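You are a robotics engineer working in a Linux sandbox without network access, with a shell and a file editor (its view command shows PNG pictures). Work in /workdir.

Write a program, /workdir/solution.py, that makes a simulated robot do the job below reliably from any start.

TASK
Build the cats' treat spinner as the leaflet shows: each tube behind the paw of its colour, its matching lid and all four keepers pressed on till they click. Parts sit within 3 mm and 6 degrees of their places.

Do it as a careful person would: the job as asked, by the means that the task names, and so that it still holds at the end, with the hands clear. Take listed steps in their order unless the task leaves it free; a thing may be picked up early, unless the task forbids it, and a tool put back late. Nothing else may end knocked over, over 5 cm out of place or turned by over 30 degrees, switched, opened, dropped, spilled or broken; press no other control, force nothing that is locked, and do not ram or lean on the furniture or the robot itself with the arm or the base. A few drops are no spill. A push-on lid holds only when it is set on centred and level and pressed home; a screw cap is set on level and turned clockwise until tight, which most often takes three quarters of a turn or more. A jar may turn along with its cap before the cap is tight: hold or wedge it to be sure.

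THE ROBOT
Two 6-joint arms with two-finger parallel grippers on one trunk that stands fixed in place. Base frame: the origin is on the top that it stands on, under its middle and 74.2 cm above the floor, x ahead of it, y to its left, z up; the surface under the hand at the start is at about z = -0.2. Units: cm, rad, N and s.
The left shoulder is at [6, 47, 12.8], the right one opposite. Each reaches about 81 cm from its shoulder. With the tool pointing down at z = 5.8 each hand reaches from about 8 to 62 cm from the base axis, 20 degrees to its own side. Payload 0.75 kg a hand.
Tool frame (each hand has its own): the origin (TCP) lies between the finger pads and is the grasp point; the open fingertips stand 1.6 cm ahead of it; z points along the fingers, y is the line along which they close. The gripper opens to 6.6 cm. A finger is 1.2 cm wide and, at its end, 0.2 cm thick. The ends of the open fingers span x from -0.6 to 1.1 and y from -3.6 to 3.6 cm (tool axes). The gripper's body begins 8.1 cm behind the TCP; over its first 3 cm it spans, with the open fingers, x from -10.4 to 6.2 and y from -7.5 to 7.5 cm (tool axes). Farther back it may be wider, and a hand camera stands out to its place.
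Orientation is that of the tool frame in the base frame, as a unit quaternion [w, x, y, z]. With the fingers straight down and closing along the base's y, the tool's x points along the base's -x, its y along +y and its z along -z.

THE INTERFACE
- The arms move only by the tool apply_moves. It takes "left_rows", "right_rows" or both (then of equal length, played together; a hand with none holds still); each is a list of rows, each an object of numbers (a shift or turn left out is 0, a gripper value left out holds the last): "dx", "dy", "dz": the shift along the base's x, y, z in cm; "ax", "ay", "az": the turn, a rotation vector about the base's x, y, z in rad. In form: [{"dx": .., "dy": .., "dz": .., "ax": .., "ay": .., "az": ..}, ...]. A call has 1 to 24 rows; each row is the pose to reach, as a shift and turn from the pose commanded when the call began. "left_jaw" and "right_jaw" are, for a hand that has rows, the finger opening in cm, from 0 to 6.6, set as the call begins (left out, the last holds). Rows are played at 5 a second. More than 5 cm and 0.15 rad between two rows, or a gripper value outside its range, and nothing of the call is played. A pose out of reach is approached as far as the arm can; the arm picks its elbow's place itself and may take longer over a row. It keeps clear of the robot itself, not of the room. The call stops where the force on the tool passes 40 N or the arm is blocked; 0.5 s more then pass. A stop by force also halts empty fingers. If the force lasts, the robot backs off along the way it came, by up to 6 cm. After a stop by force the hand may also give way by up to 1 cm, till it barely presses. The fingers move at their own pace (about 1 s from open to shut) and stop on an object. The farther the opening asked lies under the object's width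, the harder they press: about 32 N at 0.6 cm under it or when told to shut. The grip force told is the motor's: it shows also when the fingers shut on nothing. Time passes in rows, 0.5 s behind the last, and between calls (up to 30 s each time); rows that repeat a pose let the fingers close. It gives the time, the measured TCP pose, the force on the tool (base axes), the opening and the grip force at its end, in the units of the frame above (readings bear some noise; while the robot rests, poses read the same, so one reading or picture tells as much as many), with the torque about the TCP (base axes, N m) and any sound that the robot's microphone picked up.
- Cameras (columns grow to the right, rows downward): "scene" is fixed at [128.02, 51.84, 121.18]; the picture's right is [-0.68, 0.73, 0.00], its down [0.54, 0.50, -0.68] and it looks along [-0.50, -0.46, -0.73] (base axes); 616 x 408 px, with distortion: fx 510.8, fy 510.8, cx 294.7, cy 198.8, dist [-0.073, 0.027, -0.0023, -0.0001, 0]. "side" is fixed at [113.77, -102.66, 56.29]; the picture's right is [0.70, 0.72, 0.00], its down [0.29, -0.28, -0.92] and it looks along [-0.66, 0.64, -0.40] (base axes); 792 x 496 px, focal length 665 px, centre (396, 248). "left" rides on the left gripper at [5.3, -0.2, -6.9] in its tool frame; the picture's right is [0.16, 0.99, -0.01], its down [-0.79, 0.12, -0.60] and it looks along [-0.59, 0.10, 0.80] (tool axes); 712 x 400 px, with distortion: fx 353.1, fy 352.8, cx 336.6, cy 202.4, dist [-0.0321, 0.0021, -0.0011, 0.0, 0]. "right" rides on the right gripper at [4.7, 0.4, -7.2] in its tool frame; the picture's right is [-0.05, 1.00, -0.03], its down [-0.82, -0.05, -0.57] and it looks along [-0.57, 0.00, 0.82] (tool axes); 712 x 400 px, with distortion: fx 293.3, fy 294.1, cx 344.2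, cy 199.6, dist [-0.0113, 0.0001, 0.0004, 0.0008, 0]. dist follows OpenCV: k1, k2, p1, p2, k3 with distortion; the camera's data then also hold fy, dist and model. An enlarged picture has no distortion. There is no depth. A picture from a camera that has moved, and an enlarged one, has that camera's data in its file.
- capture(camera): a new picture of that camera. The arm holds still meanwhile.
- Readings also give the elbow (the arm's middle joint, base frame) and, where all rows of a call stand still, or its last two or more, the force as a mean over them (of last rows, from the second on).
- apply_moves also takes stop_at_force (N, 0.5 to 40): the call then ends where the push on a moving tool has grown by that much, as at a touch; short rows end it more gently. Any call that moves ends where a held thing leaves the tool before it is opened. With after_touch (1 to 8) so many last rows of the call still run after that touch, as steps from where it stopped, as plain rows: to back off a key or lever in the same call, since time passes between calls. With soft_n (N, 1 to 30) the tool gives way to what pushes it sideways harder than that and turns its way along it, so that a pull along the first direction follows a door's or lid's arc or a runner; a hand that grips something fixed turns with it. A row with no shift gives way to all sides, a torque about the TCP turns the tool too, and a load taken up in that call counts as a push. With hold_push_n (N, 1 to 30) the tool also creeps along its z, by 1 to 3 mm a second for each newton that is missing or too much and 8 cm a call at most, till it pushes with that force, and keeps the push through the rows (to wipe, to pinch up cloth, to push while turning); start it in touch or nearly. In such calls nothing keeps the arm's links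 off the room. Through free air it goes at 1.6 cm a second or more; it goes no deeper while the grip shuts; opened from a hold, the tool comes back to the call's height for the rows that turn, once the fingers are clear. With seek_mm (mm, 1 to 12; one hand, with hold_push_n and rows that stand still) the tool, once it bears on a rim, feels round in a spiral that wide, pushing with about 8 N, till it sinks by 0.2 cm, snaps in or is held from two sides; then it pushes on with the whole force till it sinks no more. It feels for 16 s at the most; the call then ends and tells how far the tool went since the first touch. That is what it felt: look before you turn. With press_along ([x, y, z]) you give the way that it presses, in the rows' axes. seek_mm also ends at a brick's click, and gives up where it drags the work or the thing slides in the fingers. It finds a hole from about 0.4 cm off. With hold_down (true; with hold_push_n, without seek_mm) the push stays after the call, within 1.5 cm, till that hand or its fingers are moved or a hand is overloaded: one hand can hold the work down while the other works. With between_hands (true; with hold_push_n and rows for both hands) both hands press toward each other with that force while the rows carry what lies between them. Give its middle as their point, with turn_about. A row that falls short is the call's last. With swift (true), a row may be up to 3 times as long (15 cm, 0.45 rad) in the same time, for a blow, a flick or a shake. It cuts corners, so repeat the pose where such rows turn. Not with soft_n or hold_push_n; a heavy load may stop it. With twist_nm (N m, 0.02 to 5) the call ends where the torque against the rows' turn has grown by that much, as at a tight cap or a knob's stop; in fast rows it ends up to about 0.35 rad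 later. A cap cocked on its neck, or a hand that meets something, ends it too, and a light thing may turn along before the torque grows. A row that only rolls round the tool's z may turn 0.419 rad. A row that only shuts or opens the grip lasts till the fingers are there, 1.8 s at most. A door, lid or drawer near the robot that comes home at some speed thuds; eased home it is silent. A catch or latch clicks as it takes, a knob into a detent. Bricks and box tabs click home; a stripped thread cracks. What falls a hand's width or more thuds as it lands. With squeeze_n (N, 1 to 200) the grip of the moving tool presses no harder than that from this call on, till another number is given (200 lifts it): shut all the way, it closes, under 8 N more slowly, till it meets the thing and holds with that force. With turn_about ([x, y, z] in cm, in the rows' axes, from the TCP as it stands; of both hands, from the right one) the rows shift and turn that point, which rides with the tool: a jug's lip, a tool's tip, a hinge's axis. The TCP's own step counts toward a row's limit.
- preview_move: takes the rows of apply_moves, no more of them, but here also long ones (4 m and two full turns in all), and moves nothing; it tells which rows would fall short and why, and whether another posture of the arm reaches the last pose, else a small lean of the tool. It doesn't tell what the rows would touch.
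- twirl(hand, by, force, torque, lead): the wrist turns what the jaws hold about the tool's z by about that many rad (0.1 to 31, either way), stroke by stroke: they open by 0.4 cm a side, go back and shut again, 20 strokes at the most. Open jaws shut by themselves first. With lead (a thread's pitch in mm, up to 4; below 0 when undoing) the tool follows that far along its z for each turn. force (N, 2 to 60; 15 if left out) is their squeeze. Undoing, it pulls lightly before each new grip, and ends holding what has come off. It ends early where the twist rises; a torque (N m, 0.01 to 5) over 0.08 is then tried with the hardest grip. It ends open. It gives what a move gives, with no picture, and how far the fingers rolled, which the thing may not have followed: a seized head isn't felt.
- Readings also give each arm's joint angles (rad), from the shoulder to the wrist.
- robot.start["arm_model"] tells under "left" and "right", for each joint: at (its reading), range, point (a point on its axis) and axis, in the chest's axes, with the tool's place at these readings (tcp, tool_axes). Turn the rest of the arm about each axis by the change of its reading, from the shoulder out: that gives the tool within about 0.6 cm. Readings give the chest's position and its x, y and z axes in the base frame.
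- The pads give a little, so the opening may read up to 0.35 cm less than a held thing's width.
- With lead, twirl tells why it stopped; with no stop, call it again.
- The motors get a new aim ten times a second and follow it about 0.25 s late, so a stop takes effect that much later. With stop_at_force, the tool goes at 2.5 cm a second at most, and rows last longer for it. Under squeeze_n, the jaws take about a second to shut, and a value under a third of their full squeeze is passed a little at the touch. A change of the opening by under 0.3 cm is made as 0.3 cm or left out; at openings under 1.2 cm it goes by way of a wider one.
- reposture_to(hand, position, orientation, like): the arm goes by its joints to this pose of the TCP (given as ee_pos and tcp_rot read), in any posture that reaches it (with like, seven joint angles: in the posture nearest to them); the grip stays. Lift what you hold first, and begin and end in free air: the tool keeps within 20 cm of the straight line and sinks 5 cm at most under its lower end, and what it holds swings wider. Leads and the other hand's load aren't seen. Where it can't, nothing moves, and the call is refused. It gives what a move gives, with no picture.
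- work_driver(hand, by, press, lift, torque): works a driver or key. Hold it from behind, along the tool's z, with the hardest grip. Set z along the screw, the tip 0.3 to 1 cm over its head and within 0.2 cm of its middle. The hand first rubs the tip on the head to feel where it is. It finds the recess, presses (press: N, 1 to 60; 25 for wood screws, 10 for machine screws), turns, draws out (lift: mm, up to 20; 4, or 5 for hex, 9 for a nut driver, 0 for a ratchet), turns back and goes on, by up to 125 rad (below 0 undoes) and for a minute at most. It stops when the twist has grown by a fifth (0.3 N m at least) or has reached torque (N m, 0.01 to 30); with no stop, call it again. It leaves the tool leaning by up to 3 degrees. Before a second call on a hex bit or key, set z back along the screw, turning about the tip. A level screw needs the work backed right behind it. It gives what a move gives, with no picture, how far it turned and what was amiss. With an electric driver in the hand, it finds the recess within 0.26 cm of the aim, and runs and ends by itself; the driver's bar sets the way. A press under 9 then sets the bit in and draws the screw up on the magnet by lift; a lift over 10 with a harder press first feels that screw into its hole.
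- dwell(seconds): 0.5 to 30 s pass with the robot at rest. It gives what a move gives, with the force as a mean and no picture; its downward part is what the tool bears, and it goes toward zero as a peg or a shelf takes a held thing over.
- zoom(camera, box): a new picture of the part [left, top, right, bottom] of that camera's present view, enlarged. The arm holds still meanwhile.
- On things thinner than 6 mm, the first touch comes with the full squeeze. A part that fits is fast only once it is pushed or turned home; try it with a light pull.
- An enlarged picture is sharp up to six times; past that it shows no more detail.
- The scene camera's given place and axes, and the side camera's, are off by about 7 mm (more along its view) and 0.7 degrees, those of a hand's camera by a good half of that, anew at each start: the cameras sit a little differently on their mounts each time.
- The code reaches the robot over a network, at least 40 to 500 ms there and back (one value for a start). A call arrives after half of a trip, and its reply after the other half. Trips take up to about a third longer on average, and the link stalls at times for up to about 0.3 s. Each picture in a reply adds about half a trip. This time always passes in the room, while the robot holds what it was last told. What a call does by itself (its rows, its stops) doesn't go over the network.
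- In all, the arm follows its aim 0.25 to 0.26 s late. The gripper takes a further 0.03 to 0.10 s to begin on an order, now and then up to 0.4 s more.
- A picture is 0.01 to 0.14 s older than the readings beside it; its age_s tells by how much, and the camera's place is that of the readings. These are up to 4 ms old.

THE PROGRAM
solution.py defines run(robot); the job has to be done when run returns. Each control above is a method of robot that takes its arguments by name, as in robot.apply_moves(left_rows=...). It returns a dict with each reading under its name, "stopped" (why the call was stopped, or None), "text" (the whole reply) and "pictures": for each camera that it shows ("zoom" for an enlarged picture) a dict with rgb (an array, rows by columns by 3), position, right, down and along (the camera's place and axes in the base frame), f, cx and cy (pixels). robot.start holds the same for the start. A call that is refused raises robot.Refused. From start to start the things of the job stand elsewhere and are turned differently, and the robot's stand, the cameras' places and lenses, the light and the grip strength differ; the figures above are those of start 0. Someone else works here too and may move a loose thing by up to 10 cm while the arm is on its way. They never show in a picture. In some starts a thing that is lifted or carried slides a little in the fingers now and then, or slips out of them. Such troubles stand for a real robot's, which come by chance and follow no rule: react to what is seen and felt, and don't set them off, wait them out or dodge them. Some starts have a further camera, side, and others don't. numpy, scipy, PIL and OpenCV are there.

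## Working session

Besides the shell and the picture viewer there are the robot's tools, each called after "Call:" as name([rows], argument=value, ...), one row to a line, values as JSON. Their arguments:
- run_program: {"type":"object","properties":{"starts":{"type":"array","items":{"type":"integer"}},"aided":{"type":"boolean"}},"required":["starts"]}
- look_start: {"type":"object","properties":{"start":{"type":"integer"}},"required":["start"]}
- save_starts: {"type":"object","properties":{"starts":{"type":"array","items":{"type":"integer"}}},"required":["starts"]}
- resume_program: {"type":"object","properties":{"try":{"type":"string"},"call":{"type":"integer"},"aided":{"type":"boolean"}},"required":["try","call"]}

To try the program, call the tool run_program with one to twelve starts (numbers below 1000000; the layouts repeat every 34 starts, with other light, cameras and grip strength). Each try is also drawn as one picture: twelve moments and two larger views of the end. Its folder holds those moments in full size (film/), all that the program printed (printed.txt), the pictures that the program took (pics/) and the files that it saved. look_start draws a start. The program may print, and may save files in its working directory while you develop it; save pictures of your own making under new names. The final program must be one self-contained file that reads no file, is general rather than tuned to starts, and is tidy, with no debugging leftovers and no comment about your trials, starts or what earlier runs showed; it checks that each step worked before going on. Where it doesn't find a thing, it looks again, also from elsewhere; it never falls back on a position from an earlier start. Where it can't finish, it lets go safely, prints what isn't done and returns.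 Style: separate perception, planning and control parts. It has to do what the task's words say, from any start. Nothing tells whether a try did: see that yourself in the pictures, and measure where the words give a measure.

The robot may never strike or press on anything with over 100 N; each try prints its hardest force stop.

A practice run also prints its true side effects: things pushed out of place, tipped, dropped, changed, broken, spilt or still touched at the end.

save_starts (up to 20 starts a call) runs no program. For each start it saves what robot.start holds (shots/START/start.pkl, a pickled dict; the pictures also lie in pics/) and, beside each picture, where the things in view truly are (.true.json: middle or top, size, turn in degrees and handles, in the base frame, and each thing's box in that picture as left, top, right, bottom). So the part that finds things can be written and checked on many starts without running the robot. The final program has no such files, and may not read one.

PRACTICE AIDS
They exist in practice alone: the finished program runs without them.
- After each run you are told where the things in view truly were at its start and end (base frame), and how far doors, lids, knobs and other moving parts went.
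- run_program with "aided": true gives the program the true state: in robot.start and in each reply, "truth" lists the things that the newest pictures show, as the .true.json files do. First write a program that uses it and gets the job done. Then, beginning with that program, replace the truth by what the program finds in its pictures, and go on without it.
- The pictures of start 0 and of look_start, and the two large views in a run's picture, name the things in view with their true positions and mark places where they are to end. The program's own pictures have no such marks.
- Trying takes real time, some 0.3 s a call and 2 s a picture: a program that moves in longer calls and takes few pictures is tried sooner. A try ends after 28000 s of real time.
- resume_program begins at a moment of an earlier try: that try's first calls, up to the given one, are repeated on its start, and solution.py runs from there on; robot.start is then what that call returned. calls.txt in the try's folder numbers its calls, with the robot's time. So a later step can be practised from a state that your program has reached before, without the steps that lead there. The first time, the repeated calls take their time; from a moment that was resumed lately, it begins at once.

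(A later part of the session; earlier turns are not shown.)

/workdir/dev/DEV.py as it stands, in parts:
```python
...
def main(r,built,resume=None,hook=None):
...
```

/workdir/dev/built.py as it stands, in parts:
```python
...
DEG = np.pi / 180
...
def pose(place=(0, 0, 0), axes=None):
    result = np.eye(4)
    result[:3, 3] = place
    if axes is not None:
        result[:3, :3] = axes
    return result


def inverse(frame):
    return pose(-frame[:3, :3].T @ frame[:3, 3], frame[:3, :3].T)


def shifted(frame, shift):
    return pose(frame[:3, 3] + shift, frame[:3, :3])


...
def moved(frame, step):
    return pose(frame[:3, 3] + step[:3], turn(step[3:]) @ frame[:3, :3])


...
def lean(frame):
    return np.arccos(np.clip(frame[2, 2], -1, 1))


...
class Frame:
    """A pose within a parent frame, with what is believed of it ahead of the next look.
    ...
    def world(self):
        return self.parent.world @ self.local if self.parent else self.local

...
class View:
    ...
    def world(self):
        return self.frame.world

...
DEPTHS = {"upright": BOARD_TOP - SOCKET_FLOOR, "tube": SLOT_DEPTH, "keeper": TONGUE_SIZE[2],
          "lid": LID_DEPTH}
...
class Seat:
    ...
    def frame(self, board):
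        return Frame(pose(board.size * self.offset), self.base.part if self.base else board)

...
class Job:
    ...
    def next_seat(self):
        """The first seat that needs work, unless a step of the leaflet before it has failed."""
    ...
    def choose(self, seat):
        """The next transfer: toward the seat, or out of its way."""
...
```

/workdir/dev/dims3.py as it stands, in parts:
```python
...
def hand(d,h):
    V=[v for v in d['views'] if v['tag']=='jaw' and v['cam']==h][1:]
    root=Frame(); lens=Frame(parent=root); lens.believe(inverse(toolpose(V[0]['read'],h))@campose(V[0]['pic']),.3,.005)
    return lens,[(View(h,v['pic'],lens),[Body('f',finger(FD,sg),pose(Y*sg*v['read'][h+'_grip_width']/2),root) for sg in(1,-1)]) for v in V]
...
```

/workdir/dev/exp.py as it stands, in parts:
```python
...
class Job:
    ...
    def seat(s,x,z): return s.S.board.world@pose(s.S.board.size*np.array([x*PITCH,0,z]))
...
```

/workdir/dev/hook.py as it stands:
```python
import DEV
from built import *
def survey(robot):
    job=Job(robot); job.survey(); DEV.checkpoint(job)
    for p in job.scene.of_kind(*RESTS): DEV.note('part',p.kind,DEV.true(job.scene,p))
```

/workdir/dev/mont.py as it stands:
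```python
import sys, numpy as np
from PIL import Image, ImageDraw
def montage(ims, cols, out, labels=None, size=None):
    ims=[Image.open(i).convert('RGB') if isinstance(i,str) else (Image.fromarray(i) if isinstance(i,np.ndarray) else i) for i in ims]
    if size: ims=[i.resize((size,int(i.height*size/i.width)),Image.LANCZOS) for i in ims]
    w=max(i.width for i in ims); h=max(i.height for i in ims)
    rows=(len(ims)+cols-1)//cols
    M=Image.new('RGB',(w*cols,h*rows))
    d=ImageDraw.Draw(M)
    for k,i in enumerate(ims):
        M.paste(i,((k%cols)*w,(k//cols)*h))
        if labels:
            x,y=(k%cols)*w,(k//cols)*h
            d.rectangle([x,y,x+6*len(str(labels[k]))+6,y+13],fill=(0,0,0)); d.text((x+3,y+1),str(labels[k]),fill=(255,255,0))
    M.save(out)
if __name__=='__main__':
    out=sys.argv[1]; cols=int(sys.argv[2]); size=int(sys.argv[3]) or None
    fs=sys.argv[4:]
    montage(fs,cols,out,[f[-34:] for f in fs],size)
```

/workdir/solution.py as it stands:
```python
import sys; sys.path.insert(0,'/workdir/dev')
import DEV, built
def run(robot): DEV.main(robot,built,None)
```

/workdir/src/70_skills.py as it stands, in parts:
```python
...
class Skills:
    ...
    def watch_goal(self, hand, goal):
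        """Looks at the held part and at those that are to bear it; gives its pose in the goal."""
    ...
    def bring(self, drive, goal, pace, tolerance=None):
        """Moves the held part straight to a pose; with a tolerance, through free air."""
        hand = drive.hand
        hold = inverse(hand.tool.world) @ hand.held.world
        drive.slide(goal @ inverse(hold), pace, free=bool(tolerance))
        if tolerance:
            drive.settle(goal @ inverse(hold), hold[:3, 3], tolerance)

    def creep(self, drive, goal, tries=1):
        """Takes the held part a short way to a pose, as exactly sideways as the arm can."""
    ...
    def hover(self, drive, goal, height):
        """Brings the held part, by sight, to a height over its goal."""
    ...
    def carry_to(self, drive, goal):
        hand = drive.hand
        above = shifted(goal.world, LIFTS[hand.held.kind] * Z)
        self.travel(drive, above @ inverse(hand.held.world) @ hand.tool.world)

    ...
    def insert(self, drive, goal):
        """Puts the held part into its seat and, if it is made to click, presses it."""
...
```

View /workdir/view/a.jpg

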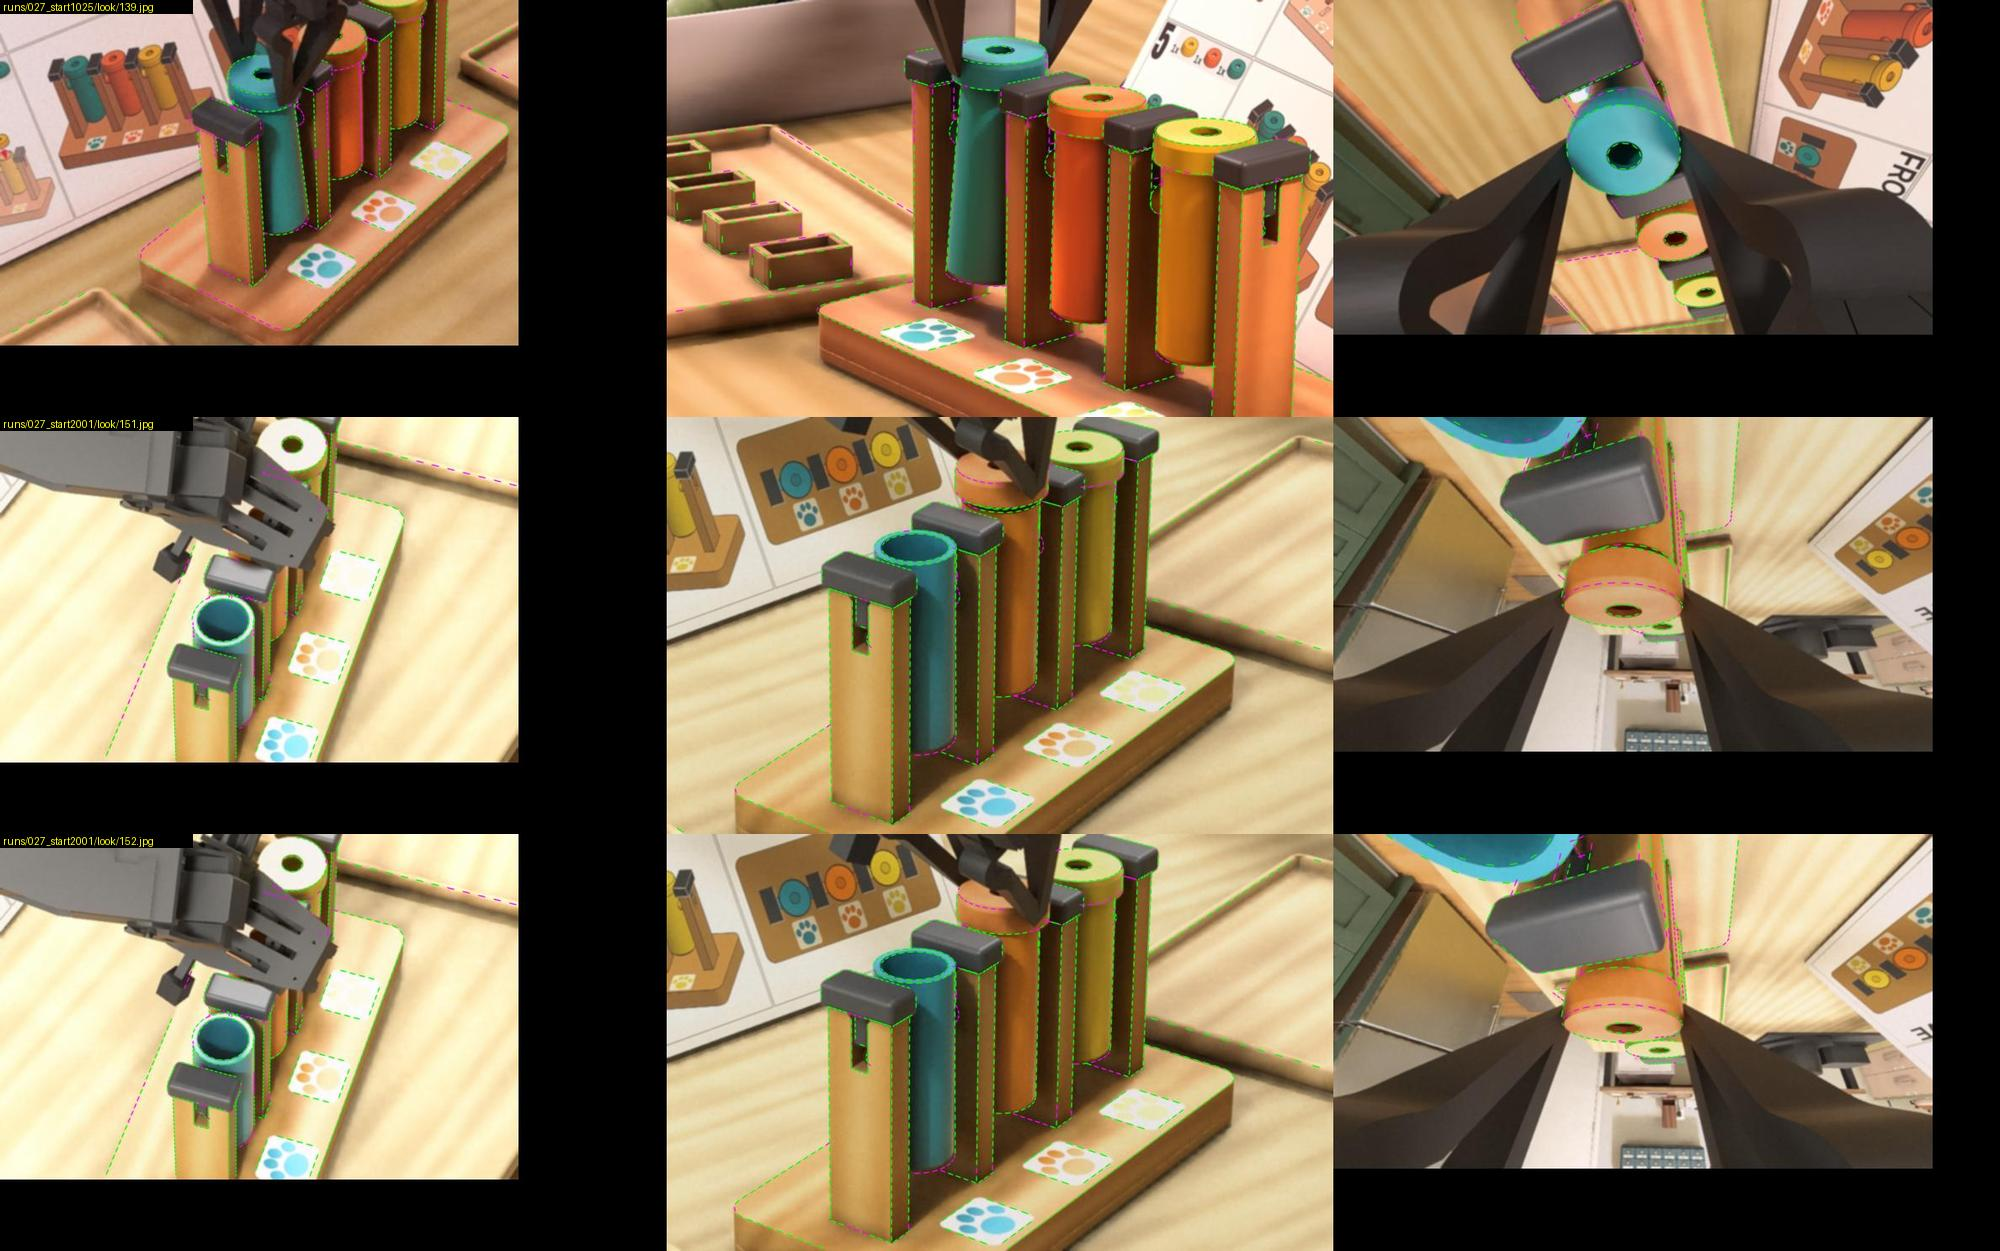

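```bash
cd /workdir/dev; cat >> hook.py <<'E'
def lids(job):
    sk,scene=job.skills,job.scene; seat=job.next_seat(); tr=job.choose(seat); drive=sk.drives[tr.side]; hand=drive.hand; part=hand.held
    parent=seat.frame(scene.board).parent; goal=Frame(inverse(parent.world)@tr.goal,parent); depth=part.size*DEPTHS['lid']
    sk.carry_to(drive,goal); DEV.quiet=True; DEV.record=lambda *a:0
    for name,way,ang in STRATS:
      for k,err in enumerate(ERRS):
        try: sk.hover(drive,goal,depth+.55)
        except Trouble as e: print(e)
        B=scene.board.world[:3,:3]; s0=goal.world; mouth=shifted(s0@pose(depth*Z),B@np.r_[err,0]); w=B@np.array(way)*(1 if k%2 else -1); hs=[]
        at=lambda a,h,t: moved(mouth,np.r_[a*w+h*Z,np.cross(Z,w)*t*DEG])
        if ang:
            sk.bring(drive,at(.45,.7,ang),.7,.15)
            for a,h,t in ((.45,.1,ang),(-.3,0,ang),(-.2,-.4,0),(0,-.55,0)):
                sk.bring(drive,at(a,h,t),.2); hs.append(B.T@(part.place-at(a,h,t)[:3,3]))
        else:
            sk.creep(drive,at(0,.3,0),3); sk.creep(drive,at(0,-.55,0))
        miss=sk.watch_goal(hand,goal)
        print(name,err,'IN ' if miss[2,3]<.6 and lean(miss)<5*DEG else 'out',B.T@goal.world[:3,:3]@miss[:3,3],round(lean(miss)/DEG),round(lean(goal.world)/DEG),*hs[:2],drive.clicks,DEV.count)
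        sk.bring(drive,s0@pose((depth+.6)*Z),.5)
STRATS=[('y12',(0,1,0),12),('d12',(.5,.87,0),12),('y8',(0,1,0),8),('st',(0,0,0),0)]
ERRS=[(0,0),(0,0),(.2,0),(-.2,0),(0,.2),(0,-.2),(-.15,-.15),(.15,.15)]
E
cat > mk <<'E'
#!/bin/bash
# mk RUN CALL HOOK
echo "import sys; sys.path.insert(0,'/workdir/dev')
import DEV, built, hook
def run(robot): DEV.main(robot,built,('$1',$2),hook.$3)" > /workdir/solution.py
E
chmod +x mk; ./mk 027_start1025 907 lids
```

```text
(no output)
```

Call:
resume_program(try="027_start1025", call=907, aided=true)

```text
start 1025: the program ran to its end; ended at 2196 s after 410 calls; force stops 0; side effects: paws teal lid is still touched; picture: runs/028_start1025/film.png
truly, at the start (base frame, cm): spinner board middle [44.2, -12.7, 0.4], turned 100.0 degrees; slotted upright middle [43.6, -55.0, 6.2], turned -93.0 degrees; slotted upright middle [43.9, -48.5, 6.2], turned -93.0 degrees; slotted upright middle [44.2, -42.0, 6.2], turned -95.0 degrees; slotted upright middle [44.0, -37.9, 6.2], turned -101.0 degrees; treat tube middle [45.0, 31.4, 4.7], turned -121.0 degrees; treat tube middle [47.0, 21.1, 4.7], turned -31.0 degrees; treat tube middle [40.7, 13.2, 4.7], turned 7.0 degrees; black keeper middle [55.2, -55.5, 1.2], turned 87.0 degrees; black keeper middle [54.1, -47.9, 1.2], turned -93.0 degrees; black keeper middle [54.3, -43.0, 1.2], turned -91.0 degrees; black keeper middle [55.8, -38.4, 1.1], turned -105.0 degrees; tube lid middle [57.0, 32.2, 0.3], turned 174.0 degrees; tube lid middle [55.1, 12.2, 0.3], turned -144.0 degrees; tube lid middle [55.3, 19.7, 0.3], turned 101.0 degrees; treat spinner leaflet middle [20.5, -16.7, 11.6], turned 85.0 degrees
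truly, at the end (base frame, cm): spinner board middle [40.4, -13.2, 0.4], turned 99.0 degrees; slotted upright middle [39.8, -9.7, 6.5], turned -81.0 degrees; slotted upright middle [38.7, -2.7, 6.5], turned -81.0 degrees; slotted upright middle [41.0, -16.7, 6.5], turned -81.0 degrees; slotted upright middle [42.1, -23.7, 6.5], turned -81.0 degrees; treat tube middle [41.5, -20.1, 9.0], turned -81.0 degrees; treat tube middle [40.4, -13.1, 9.0], turned -82.0 degrees; treat tube middle [39.3, -6.2, 9.0], turned -81.0 degrees; black keeper middle [41.0, -16.7, 13.0], turned -81.0 degrees; black keeper middle [42.1, -23.7, 13.0], turned 99.0 degrees; black keeper middle [39.8, -9.7, 13.0], turned 99.0 degrees; black keeper middle [38.7, -2.7, 13.0], turned -81.0 degrees; tube lid middle [41.6, -20.2, 15.6], turned -142.0 degrees; tube lid middle [40.4, -13.1, 13.8], turned -61.0 degrees; tube lid middle [39.3, -6.2, 13.8], turned 109.0 degrees; treat spinner leaflet middle [20.5, -16.7, 11.6], turned 85.0 degrees
```

```bash
cd /workdir; dev/log -1 | tail -36
```

```text
runs/028_start1025
plan lid take [inf .] put [inf .02] direct .02
 route 9 3 [1.75 1.7] 75.8
y12 (0, 0) IN [-.08 .07 .21] 2 2 [.13 -.08 -.04] [-.05 -.09 .03] 5 3
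y12 (0, 0) IN [-.04 .03 .43] 1 1 [-.02 -.02 .22] [.01 -.04 .05] 5 5
y12 (.2, 0) IN [.05 .07 .43] 4 4 [.02 .01 -.21] [-.03 -.12 .09] 5 7
y12 (-.2, 0) IN [-.11 .02 .44] 1 0 [-.06 .01 .15] [.15 -.12 .1] 5 9
y12 (0, .2) IN [.01 .11 .49] 2 1 [.02 -.1 .09] [.05 -.08 .13] 5 11
y12 (0, -.2) out [.01 .03 .46] 7 6 [.03 -.02 -.07] [.09 -. .04] 5 13
y12 (-.15, -.15) out [-. .04 .43] 7 5 [.07 -.06 -.09] [.01 -.07 .1] 5 15
y12 (.15, .15) out [.01 .17 .74] 6 4 [. -.09 -.12] [.06 .07 .01] 5 17
d12 (0, 0) IN [-.02 .09 .25] 1 1 [-. -.07 -.06] [-. -.09 .07] 5 19
d12 (0, 0) out [-.02 .04 .46] 16 3 [.08 -.07 .2] [.29 -.02 .36] 5 21
d12 (.2, 0) IN [-.02 .03 .17] 1 1 [-.08 -.08 -.09] [-.02 -.12 -.05] 5 23
d12 (-.2, 0) IN [-.05 .02 .38] 1 1 [-.08 -.04 -.11] [.08 -.01 -.04] 5 25
d12 (0, .2) out [-.04 .19 .21] 9 5 [-.02 -.09 .23] [.05 -.05 .05] 5 27
d12 (0, -.2) out [-.09 -.14 .74] 5 6 [.14 -.15 .36] [.26 .07 .26] 5 29
d12 (-.15, -.15) out [.01 -.01 .43] 5 4 [-.05 -.05 -.11] [-.01 .01 -.06] 5 31
d12 (.15, .15) IN [.03 .07 .29] 1 2 [.15 -.17 .41] [.16 . .11] 5 33
y8 (0, 0) IN [.03 .03 .44] 2 1 [.01 -.06 -.11] [-.05 -.06 .01] 5 36
y8 (0, 0) IN [-.14 .05 .37] 1 1 [.1 .03 -.11] [-.06 -.05 .] 5 38
y8 (.2, 0) IN [-.03 .04 .22] 1 0 [.12 -.05 .19] [-.12 -.13 .] 5 40
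y8 (-.2, 0) IN [-.08 .06 .42] 2 1 [.02 -.04 -.15] [-.02 .04 -.04] 5 42
y8 (0, .2) IN [-.01 .08 .44] 1 0 [-.06 -.08 -.18] [.04 -.04 .1] 5 44
y8 (0, -.2) IN [-.14 -. .46] 4 4 [-.1 .02 -.15] [.01 -.02 -.02] 5 47
y8 (-.15, -.15) IN [-.11 -.02 .5] 5 4 [.02 -.08 -.04] [.02 -.09 .12] 5 49
y8 (.15, .15) IN [.01 .07 .4] 2 3 [-.02 -.02 -.16] [.02 .01 -.04] 5 51
st (0, 0) out [-.23 -.06 .56] 14 12 5 54
st (0, 0) out [-.15 .01 .46] 8 5 5 57
st (.2, 0) out [-.02 .01 .65] 3 3 5 59
st (-.2, 0) out [-.13 .1 .34] 13 12 5 61
st (0, .2) out [-.24 .31 .76] 6 7 5 65
st (0, -.2) IN [. .08 .46] 1 0 5 67
st (-.15, -.15) out [-.23 -.06 .54] 16 15 5 69
st (.15, .15) out [.08 .18 .95] 5 5 5 71
```

```bash
cd /workdir/dev; ./seg 027_start1020 31 39 | grep -v look | cut -c1-90;  ./seg 027_start2001 59 62 | grep -v look| cut -c1-90; echo; ./seg 027_start2001 94 99 ; ./seg 027_start2001 22 27;  cd ..; python3 dev/mont.py view/a.jpg 1 1800 runs/027_start2001/look/0{25,97}.jpg
```

```text
 part-goal [.03 -.01 2.24] [.25 .43 -.07] base lean .0  tilt 0 foot,top [3.16 16.24]
 part-goal [.05 -.02 1.54] [-.03 1.62 -.08] base lean .0  tilt 1 foot,top [2.43 15.5]
 BLOCKED [.05 -.02 1.54]
 part-goal [.02 -.03 2.28] [-.08 .1 -.14] base lean .0  tilt 0 foot,top [3.27 16.24]
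 part-goal [.15 -.4 1.67] [-.65 -.78 -.43] base lean .0  tilt 1 foot,top [2.53 15.61]
 BLOCKED [.15 -.4 1.67]
 part-goal [-.05 -.07 2.36] [.05 .2 .16] base lean .0  tilt 0 foot,top [3.27 16.35]
 part-goal [.46 .1 1.67] [-.21 -1.11 .11] base lean .0  tilt 1 foot,top [2.53 15.61]
 BLOCKED [.46 .1 1.67]
 part-goal [-.06 .03 2.28] [.01 .04 .31] base lean .0  tilt 0 foot,top [3.27 16.24]
 sink [.06 .07 -.03] [.3, 1.5, 3.6]
 sink [.11 .03 -.03] [-5.1, -6.2, 3.1]
 part-goal [.03 .03 -.04] [-.16 .48 -.17] base lean .0  tilt 1 foot,top [.74 13.82]
 part-goal [.05 -.04 2.32] [.01 -.04 .16] base lean .0  tilt 0 foot,top [3.1 16.06]
 part-goal [.14 .4 1.89] [.92 -.1 -.38] base lean .0  tilt 1 foot,top [2.61 15.68]
 BLOCKED [.14 .4 1.89]
 part-goal [.05 .01 2.57] [.05 .26 -.34] base lean .0  tilt 0 foot,top [3.48 16.45]
 sink [-.06 .02 -.1] [.1, .8, 2.1]

 look 94 own .65 board [.78 .83 .72] upright [.49 .91 .79] moved .18 upright [.86 .85 .82] tube [.49 .48 .64]
 part-goal [-.01 .12 3.43] [.29 -.1 .1] base lean .0  tilt 1 foot,top [8.13 18.19]
 creep [.03 -.09 -.1]
 creep [. -.01 .16]
 creep [-.01 .03 .51]
 WIDE [.77 .75 .85 .55 .85] [.77 .8 .85 .56 .9]
 look 95 own .64 board [.77 .8 .67] upright [.38 .84 .45] upright [.85 .86 .85] tube [.53 .44 .65]
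 part-goal [-.19 -.03 2.81] [.58 .25 .64] base lean .0  tilt 1 foot,top [7.45 17.52]
 BLOCKED [-.19 -.03 2.81]
 WIDE [.77 .73 .84 .58 .82] [.78 .84 .84 .58 .91]
 look 96 own .65 board [.79 .81 .71] upright [.55 .85 .89] moved .17 upright [.86 .84 .78] tube [.54 .5 .65]
 part-goal [-.15 -.08 3.77] [-.23 .52 -.26] base lean .0  tilt 1 foot,top [8.42 18.58]
 creep [.04 -.11 .17]
 creep [.08 -.06 .05]
 creep [.04 -.03 -.]
 creep [.06 -.01 .2]
 sink [-.05 .03 1.75] [9.2, 3.3, 1.4]
 sink [-.08 . .98] [.1, .7, 2.6]
 sink [-.1 -.1 .19] [.2, 1.0, 1.9]
 sink [. -.09 .02] [1.7, 1.6, 3.9]
 WIDE [.79 .72 .85 .55 .94] [.79 .78 .85 .56 .99]
 look 97 own .71 board [.8 .82 .68] upright [.55 .85 .86] moved .22 upright [.85 .87 .81] tube [.02 .62 .6]
 part-goal [.04 .06 .01] [-.39 -.37 23.93] base lean .0  tilt 1 foot,top [4.84 14.9]
 look 98 own .59 board [.73 .81 .7] tube [.17 .67 .67] moved .12
 RELEASED [-6.97 -.01 11.39] 1.05  tilt 0 foot,top [4.84 14.81]
UNSEATED tube [-7.23 -.01 11.83] .02
GRIP tube teal right tilt 33.0 w 3.84 [-.42 .11 2.96] .55 True
 look 22 own .74 lid [.11 .73 .74]
 look 23 own .75 tray [.6 .47 .4] lid [.13 .81 .71]
 part-goal [-.01 -.55 2.95] [-.91 .61 -.12] base lean .0  tilt 2 foot,top [3.29 4.74]
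 WIDE [.27 .9] [.47 .89]
 look 24 own .64 tray [.56 .47 .39] lid [. .4 .51]
 part-goal [-.24 -.35 1.73] [-28.16 13.67 -.25] base lean .0  tilt 28 foot,top [1.16 4.55]
 WIDE [.09 .93] [.24 .93]
 look 25 own .67 tray [.55 .49 .36] lid [.97 . .03] moved .54
Trouble: the lid is not seen where it should be.
astray [.8 .79 .8]
FOUND lid [49.06 -45.99 -.06] .34 [.74 .51]  tilt 0 foot,top [.58 1.84]
 drawn 26 astray
GRIP upright wood right tilt 12.0 w 1.45 [. .08 8.94] 3.49 False
```

View /workdir/view/a.jpg

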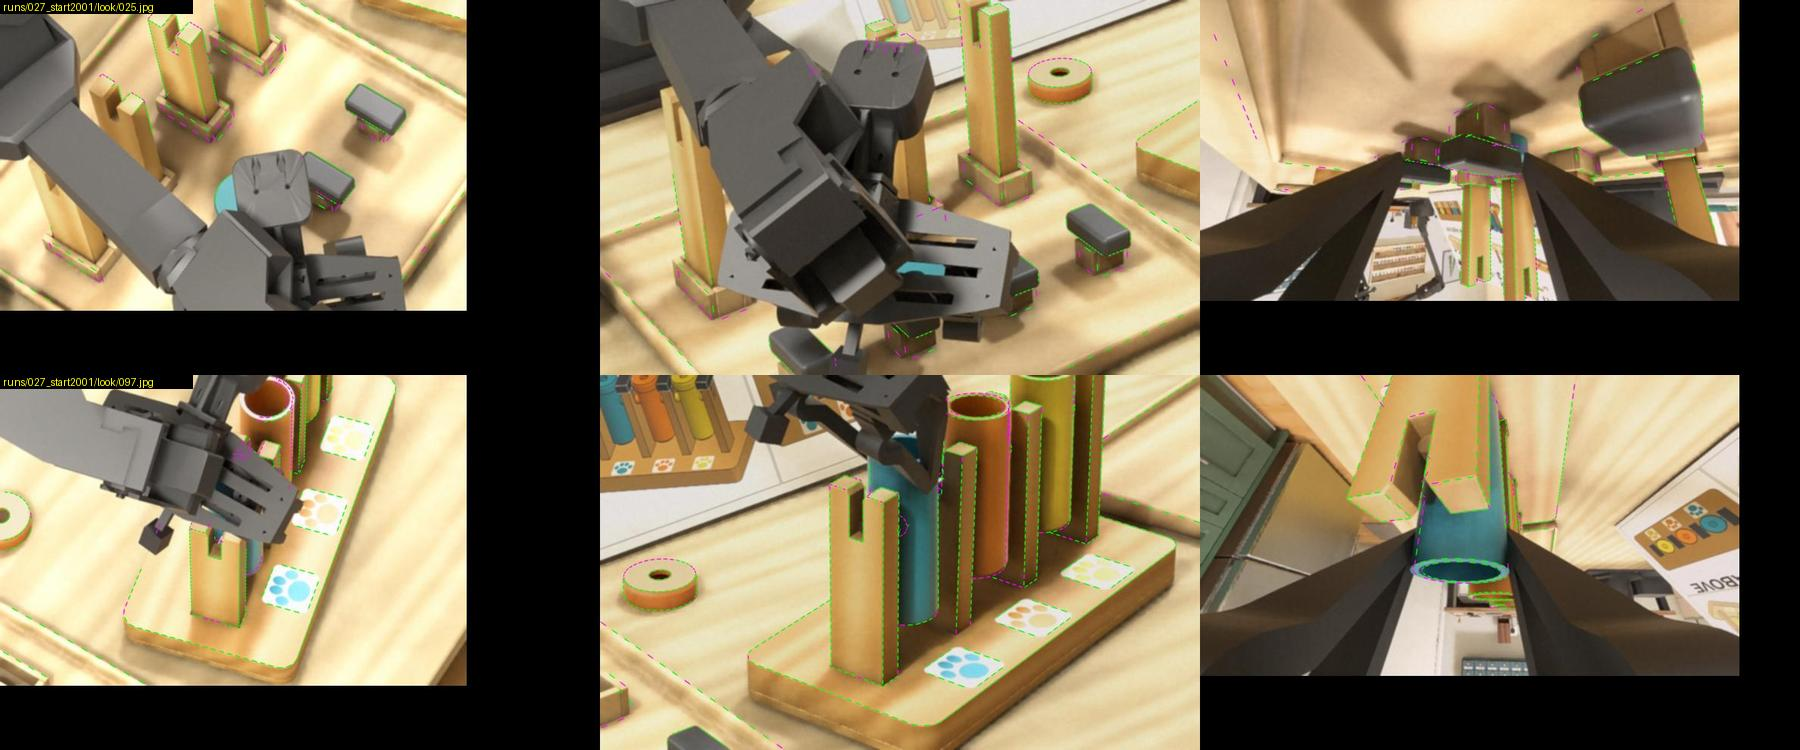

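```bash
cd /workdir; wc -l src/*; cat src/70_skills.py
```

```text
    16 src/00_head.py
   275 src/10_geometry.py
    81 src/15_kinematics.py
   196 src/20_shapes.py
   294 src/30_vision.py
   175 src/35_robot_model.py
   453 src/40_scene.py
   507 src/50_planning.py
   142 src/60_drive.py
   285 src/70_skills.py
   216 src/80_job.py
  2640 total
# ======================================================================================
# Control: handling the parts
# ======================================================================================

PARKED = {side: solve_joints(side, tilted_tool((30, 55 * sign, 33), 10 * sign * DEG, 10 * DEG))
          for side, sign in (("left", 1), ("right", -1))}
PLAY = {  # how far a seated part may shift and turn when it is touched, in the board's axes
    "upright": (0.03, (0.006, 0.01, 0.01)), "tube": ((0.1, 0.05, 0.04), (0.1, 0.006, 0.015))}
BEARERS = {"tube": "upright", "keeper": "upright", "lid": "tube"}
CORNERS = np.array([(1, 1, 0), (1, -1, 0), (-1, 1, 0), (1, 1, 0), (-1, -1, 0), (1, -1, 0)])


class Skills:
    """The motions of the job. Each looks or feels whether it worked, or raises Trouble."""

    def __init__(self, robot, scene, planner):
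        self.scene, self.planner, self.touched = scene, planner, ()
        self.drives = {side: Drive(robot, scene, side) for side in SHOULDERS}

    def rise(self, drive):
        """Parks an arm without a map: first up by its shoulder, over all things."""
        hand = drive.hand
        raised = hand.joints - (0, max(33 - hand.reading[2, 3], 0) / 42, 0, 0, 0, 0)
        with contextlib.suppress(Trouble):
            drive.follow([raised, PARKED[drive.side]], free=False)
        drive.sync()

    def get_ready(self):
        """Lifts the hands out of the cameras' way and finds how their own cameras sit."""
        for drive in self.drives.values():
            self.rise(drive)
            views = []
            for nod in (0, 0.3, -0.3):
                if nod:
                    drive.follow([PARKED[drive.side] + (0, 0, 0, 0, nod, 3 * nod)])
                for opening in (4, 2, WIDEST):
                    drive.set_jaw(opening)
                    views.append(drive.hand.finger_view())
                if drive.hand.fit_camera(dict(views)):
                    break

    def swing_out(self, angle):
        """Swings the parked arms outward, away from what they may hide."""
        for side, drive in self.drives.items():
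            drive.follow([PARKED[side] + (angle * np.sign(SHOULDERS[side][1]), 0, 0, 0, 0, 0)])

    def go(self, drive, posture, jaw=None):
        drive.sync()
        route = self.planner.route(drive.hand, posture, max(drive.hand.width, jaw or 0))
        drive.follow(route, jaw=jaw)

    def park(self, but=None):
        for side, drive in self.drives.items():
            if drive is not but and length(drive.hand.joints - PARKED[side]) > 0.2:
                self.go(drive, PARKED[side])

    def travel(self, drive, tool, jaw=None):
        self.park(but=drive)
        self.go(drive, drive.hand.joints_for(tool), jaw)

    def retreat(self):
        """After trouble: lifts a held part clear, and takes the empty hands away."""
        for drive in self.drives.values():
            hand = drive.hand
            drive.call("dwell", seconds=1)
            if hand.held and hand.width < 0.8:
                self.scene.lose(hand.held)
            drive.sync()
            if hand.held:
                if self.planner.clearance(hand.held.skin()[None], self.planner.obstacles()) < 0.4:
                    drive.slide(shifted(hand.tool.world, LIFTS[hand.held.kind] * Z), 0.6)
            elif drive.reply[f"{drive.side}_grasp_force"] > 5 and hand.width > 0.8:
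                self.back_off(drive, hand.width + 1)
            if not hand.held:
                try:
                    self.go(drive, PARKED[drive.side])
                except Trouble:
                    self.rise(drive)

    def glance_at(self, side, place, surveyor):
        """Shows a place to the surveyor through a hand's camera, if the hand is free for it."""
        drive, posture = self.drives[side], self.planner.viewpoint(side, place)
        if posture is not None and not self.scene.holder:
            with contextlib.suppress(Trouble):
                self.park(but=drive)
                self.go(drive, posture, WIDEST)
                surveyor.glance(drive.hand)

    def slide_board(self, transfer):
        drive, board = self.grip(transfer), transfer.part
        drive.slide(transfer.goal @ transfer.grasp, 0.35, free=False)
        drive.relax()
        place = inverse(self.scene.table.world) @ drive.hand.tool.world @ inverse(transfer.grasp)
        board.local = pose((*place[:2, 3], board.local[2, 3]), turn(heading(place[:, 0]) * Z))
        self.back_off(drive, transfer.width + 0.6)
        self.watch(drive.hand, board.place, board, spread=0.6)
        DEV.note('  BOARD off goal', difference(transfer.goal, board.world)[[0, 1, 5]] * [1, 1, 57])

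    def watch(self, hand, place, thing=None, spread=0.2, bearers=()):
        """Looks at a place, allowing for the small shifts that touching things brings."""
        scene, loose = self.scene, []
        for base in scene.of_kind("board", "tray"):
            if base.distance(np.r_[place[:2], base.place[2]]) < 1:
                shift = spread if base is thing else 0.15
                base.believe(base.local, (shift, shift, 0.01), 0.1 * shift * Z)
                loose.append(base)
        self.let_swing_back()
        self.touched = bearers
        for bearer in bearers:
            bearer.believe(bearer.local, *PLAY[bearer.kind])
            loose.append(bearer)
        if thing and thing not in loose:
            tipping = 0.03 if lean(thing.world) < 5 * DEG else 0.1
            thing.believe(thing.local, spread * (1 - 0.4 * Z), (tipping, tipping, 0.2 * spread))
            loose.append(thing)
        hand.grip.believe(hand.grip.local, (0.22, 0.08, 0.22), (0.03, 0.09, 0.03))
        scene.look(hand, disc(place, 15) if thing is scene.board else disc(place, 8, (0, 16)), loose)

    def let_swing_back(self):
        """The seated parts that were touched last are back at rest once they are let be."""
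        for bearer in self.touched:
            bearer.local = bearer.mean
        self.touched = ()

    def watch_goal(self, hand, goal):
        """Looks at the held part and at those that are to bear it; gives its pose in the goal."""
        scene, part = self.scene, hand.held
        bearers = [other for other in scene.of_kind(BEARERS.get(part.kind))
                   if other.parent is scene.board and length((other.place - goal.place)[:2]) < 5]
        self.watch(hand, goal.place, bearers=bearers)
        if len(bearers) == 2 and goal.parent is scene.board:
            slots = [carry(each.local, each.size * UPRIGHT_SIZE[2] * Z) for each in bearers]
            goal.local[:2, 3] = np.mean(slots, axis=0)[:2]
        DEV.miss(self.scene, hand, goal)
        return inverse(goal.world) @ part.world

    def grip(self, transfer):
        """Comes up to a part by sight and shuts the fingers on it."""
        part, drive = transfer.part, self.drives[transfer.side]
        hand = drive.hand
        DEV.note('GRIP', part.kind, part.shape.tone, transfer.side, 'tilt', np.arccos(-transfer.grasp[2, 2]) / DEG, 'w', transfer.width, transfer.grasp[:3, 3], transfer.cost, transfer.final)
        self.travel(drive, part.world @ transfer.grasp @ pose(-STAND_OFF * Z), WIDEST)
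        for spread in (0.3, 0.08):
            self.watch(hand, part.place, part, spread)
            opening = self.planner.opening(part, part.world @ transfer.grasp, transfer.width)
            drive.slide(part.world @ transfer.grasp @ pose(-3 * Z), jaw=opening)
        drive.settle(part.world @ transfer.grasp @ pose(-3 * Z), tolerance=0.15)
        drive.slide(part.world @ transfer.grasp, 1, free=False)
        drive.settle(part.world @ transfer.grasp, tries=4)
        drive.set_jaw(0)
        DEV.note('  width', hand.width, transfer.width, 'open', opening)
        if abs(hand.width + 0.12 - transfer.width) > 0.35:
            self.back_off(drive, opening)
            raise Trouble(f"the fingers missed the {part.kind}")
        return drive

    def back_off(self, drive, opening):
        drive.set_jaw(opening)
        drive.slide(drive.hand.tool.world @ pose(-STAND_OFF * Z), 1)

    def pick(self, transfer):
        drive, part = self.grip(transfer), transfer.part
        hand = drive.hand
        hand.grip.believe(pose(PAD), 0, 0)
        part.attach(hand.grip, hand.tool.world @ inverse(transfer.grasp))
        hand.held = part
        drive.slide(shifted(hand.tool.world, LIFTS[part.kind] * Z), 0.6)
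        self.watch(hand, part.place)
        return drive

    def bring(self, drive, goal, pace, tolerance=None):
        """Moves the held part straight to a pose; with a tolerance, through free air."""
        hand = drive.hand
        hold = inverse(hand.tool.world) @ hand.held.world
        drive.slide(goal @ inverse(hold), pace, free=bool(tolerance))
        if tolerance:
            drive.settle(goal @ inverse(hold), hold[:3, 3], tolerance)

    def creep(self, drive, goal, tries=1):
        """Takes the held part a short way to a pose, as exactly sideways as the arm can."""
        hand = drive.hand
        hold = inverse(hand.tool.world) @ hand.held.world
        for _ in range(tries):
            drive.creep(goal @ inverse(hold), hold[:3, 3])
            DEV.note('  creep', hand.held.place - goal[:3, 3])
            if length((hand.held.place - goal[:3, 3]) * (1, 1, 0.15)) < 0.045:
                break

    def hover(self, drive, goal, height):
        """Brings the held part, by sight, to a height over its goal."""
        for _ in range(6):
            miss = self.watch_goal(drive.hand, goal)
            near = length((miss[:3, 3] - height * Z) * (1, 1, 0.5)) < 0.25
            if near and length(turn_vector(miss[:3, :3])) < 3.5 * DEG:
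                return
            self.bring(drive, goal.world @ pose(height * Z), 0.7, 0.13)
        raise Trouble(f"the {drive.hand.held.kind} cannot be lined up with its seat")

    def release(self, drive, parent):
        hand, part = drive.hand, drive.hand.held
        hand.held = None
        part.attach(parent, part.world)
        self.back_off(drive, self.planner.opening(part, hand.tool.world, hand.width + 0.15))
        self.watch(hand, part.place, part)
        DEV.note('  RELEASED', part.local[:3, 3] / part.size, lean(part.local) / DEG, DEV.true(self.scene, part))

    def carry_to(self, drive, goal):
        hand = drive.hand
        above = shifted(goal.world, LIFTS[hand.held.kind] * Z)
        self.travel(drive, above @ inverse(hand.held.world) @ hand.tool.world)

    def set_down(self, drive, goal):
        self.carry_to(drive, goal)
        for height in (1.5, 0.5):
            with contextlib.suppress(Trouble):
                self.watch_goal(drive.hand, goal)
            self.bring(drive, shifted(goal.world, height * Z), 1, 0.15)
        self.bring(drive, shifted(goal.world, -0.3 * Z), 0.25)
        drive.relax()
        self.release(drive, self.scene.table)

    def corner(self, drive, mouth, way):
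        """Dips one corner of an upright into its socket, slides it home and rights it."""
        tipped = turn(np.cross(Z, way * (5, 2, 0) * DEG))
        self.bring(drive, mouth @ pose(0.4 * Z - 0.38 * way, tipped), 0.7, 0.15)
        for ahead, down, axes in ((-0.38, 0.5, tipped), (0.17, 0.6, tipped), (0.05, 1.0, None)):
            self.bring(drive, mouth @ pose(ahead * way - down * Z, axes), 0.2)

    def sink(self, drive, seat, beyond):
        """Lowers the held part step by step, for as long as it follows."""
        part = drive.hand.held
        before = part.size * DEPTHS[part.kind]
        while 0.1 - beyond < (height := carry(inverse(seat), part.place)[2]) < before - 0.35:
            self.bring(drive, seat @ pose((max(height - 0.6, 0) - beyond) * Z), 0.3)
            DEV.note('  sink', carry(inverse(seat), part.place), drive.reply[drive.side + '_force'])
            before = height if height > 0.6 else -np.inf

    def enter(self, drive, goal, attempt):
        """One try at sinking the held part into its seat; tells whether it is all the way in."""
        hand, part, board = drive.hand, drive.hand.held, self.scene.board
        depth = part.size * DEPTHS[part.kind]
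        self.hover(drive, goal, depth + 0.55)
        seat = goal.world
        if part.kind == "upright":
            way = -np.sign(carry(inverse(seat), SHOULDERS[drive.side])) * CORNERS[attempt]
            self.corner(drive, seat @ pose(depth * Z), way)
        else:
            aside = shifted(seat, min(0.06 * attempt, 0.15) * board.world[:3, :3] @ CORNERS[attempt])
            self.creep(drive, aside @ pose((depth + 0.3) * Z), 3)
            self.creep(drive, aside @ pose((depth - 0.7) * Z))
        for beyond in (0.2, 0.5):
            self.sink(drive, seat, beyond)
            miss = self.watch_goal(hand, goal)
            if length(miss[:2, 3]) > 0.45 or lean(miss) > 7 * DEG or miss[2, 3] > depth - 0.5:
                break
            if miss[2, 3] < 0.33:
                return True
        DEV.note('  BLOCKED', miss[:3, 3])
        self.bring(drive, seat @ pose((depth + 0.7) * Z), 0.5)
        return False

    def insert(self, drive, goal):
        """Puts the held part into its seat and, if it is made to click, presses it."""
        part = drive.hand.held
        self.carry_to(drive, goal)
        if not any(self.enter(drive, goal, attempt) for attempt in range(len(CORNERS))):
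            raise Trouble(f"the {part.kind} does not go into its seat")
        if part.kind in PRESSED:
            drive.press(part.place, -goal.world[:3, 2])
        drive.relax()

    def press_home(self, touch):
        """Presses on top of a part that lies in its seat; tells whether it clicked."""
        part, drive = touch.part, self.drives[touch.side]
        clicks = drive.clicks
        self.travel(drive, shifted(part.world @ touch.grasp, 3 * Z), WIDEST)
        self.watch(drive.hand, part.place, part, 0.1)
        drive.set_jaw(touch.width)
        tool = part.world @ touch.grasp
        drive.slide(shifted(tool, 0.5 * Z), 0.7)
        drive.settle(shifted(tool, 0.5 * Z))
        drive.slide(shifted(tool, -0.3 * Z), 0.25, free=False)
        drive.press(carry(drive.hand.tool.world, FINGER_TIP * Z), -Z)
        drive.slide(shifted(tool, 3 * Z), 1)
        return drive.clicks > clicks
```

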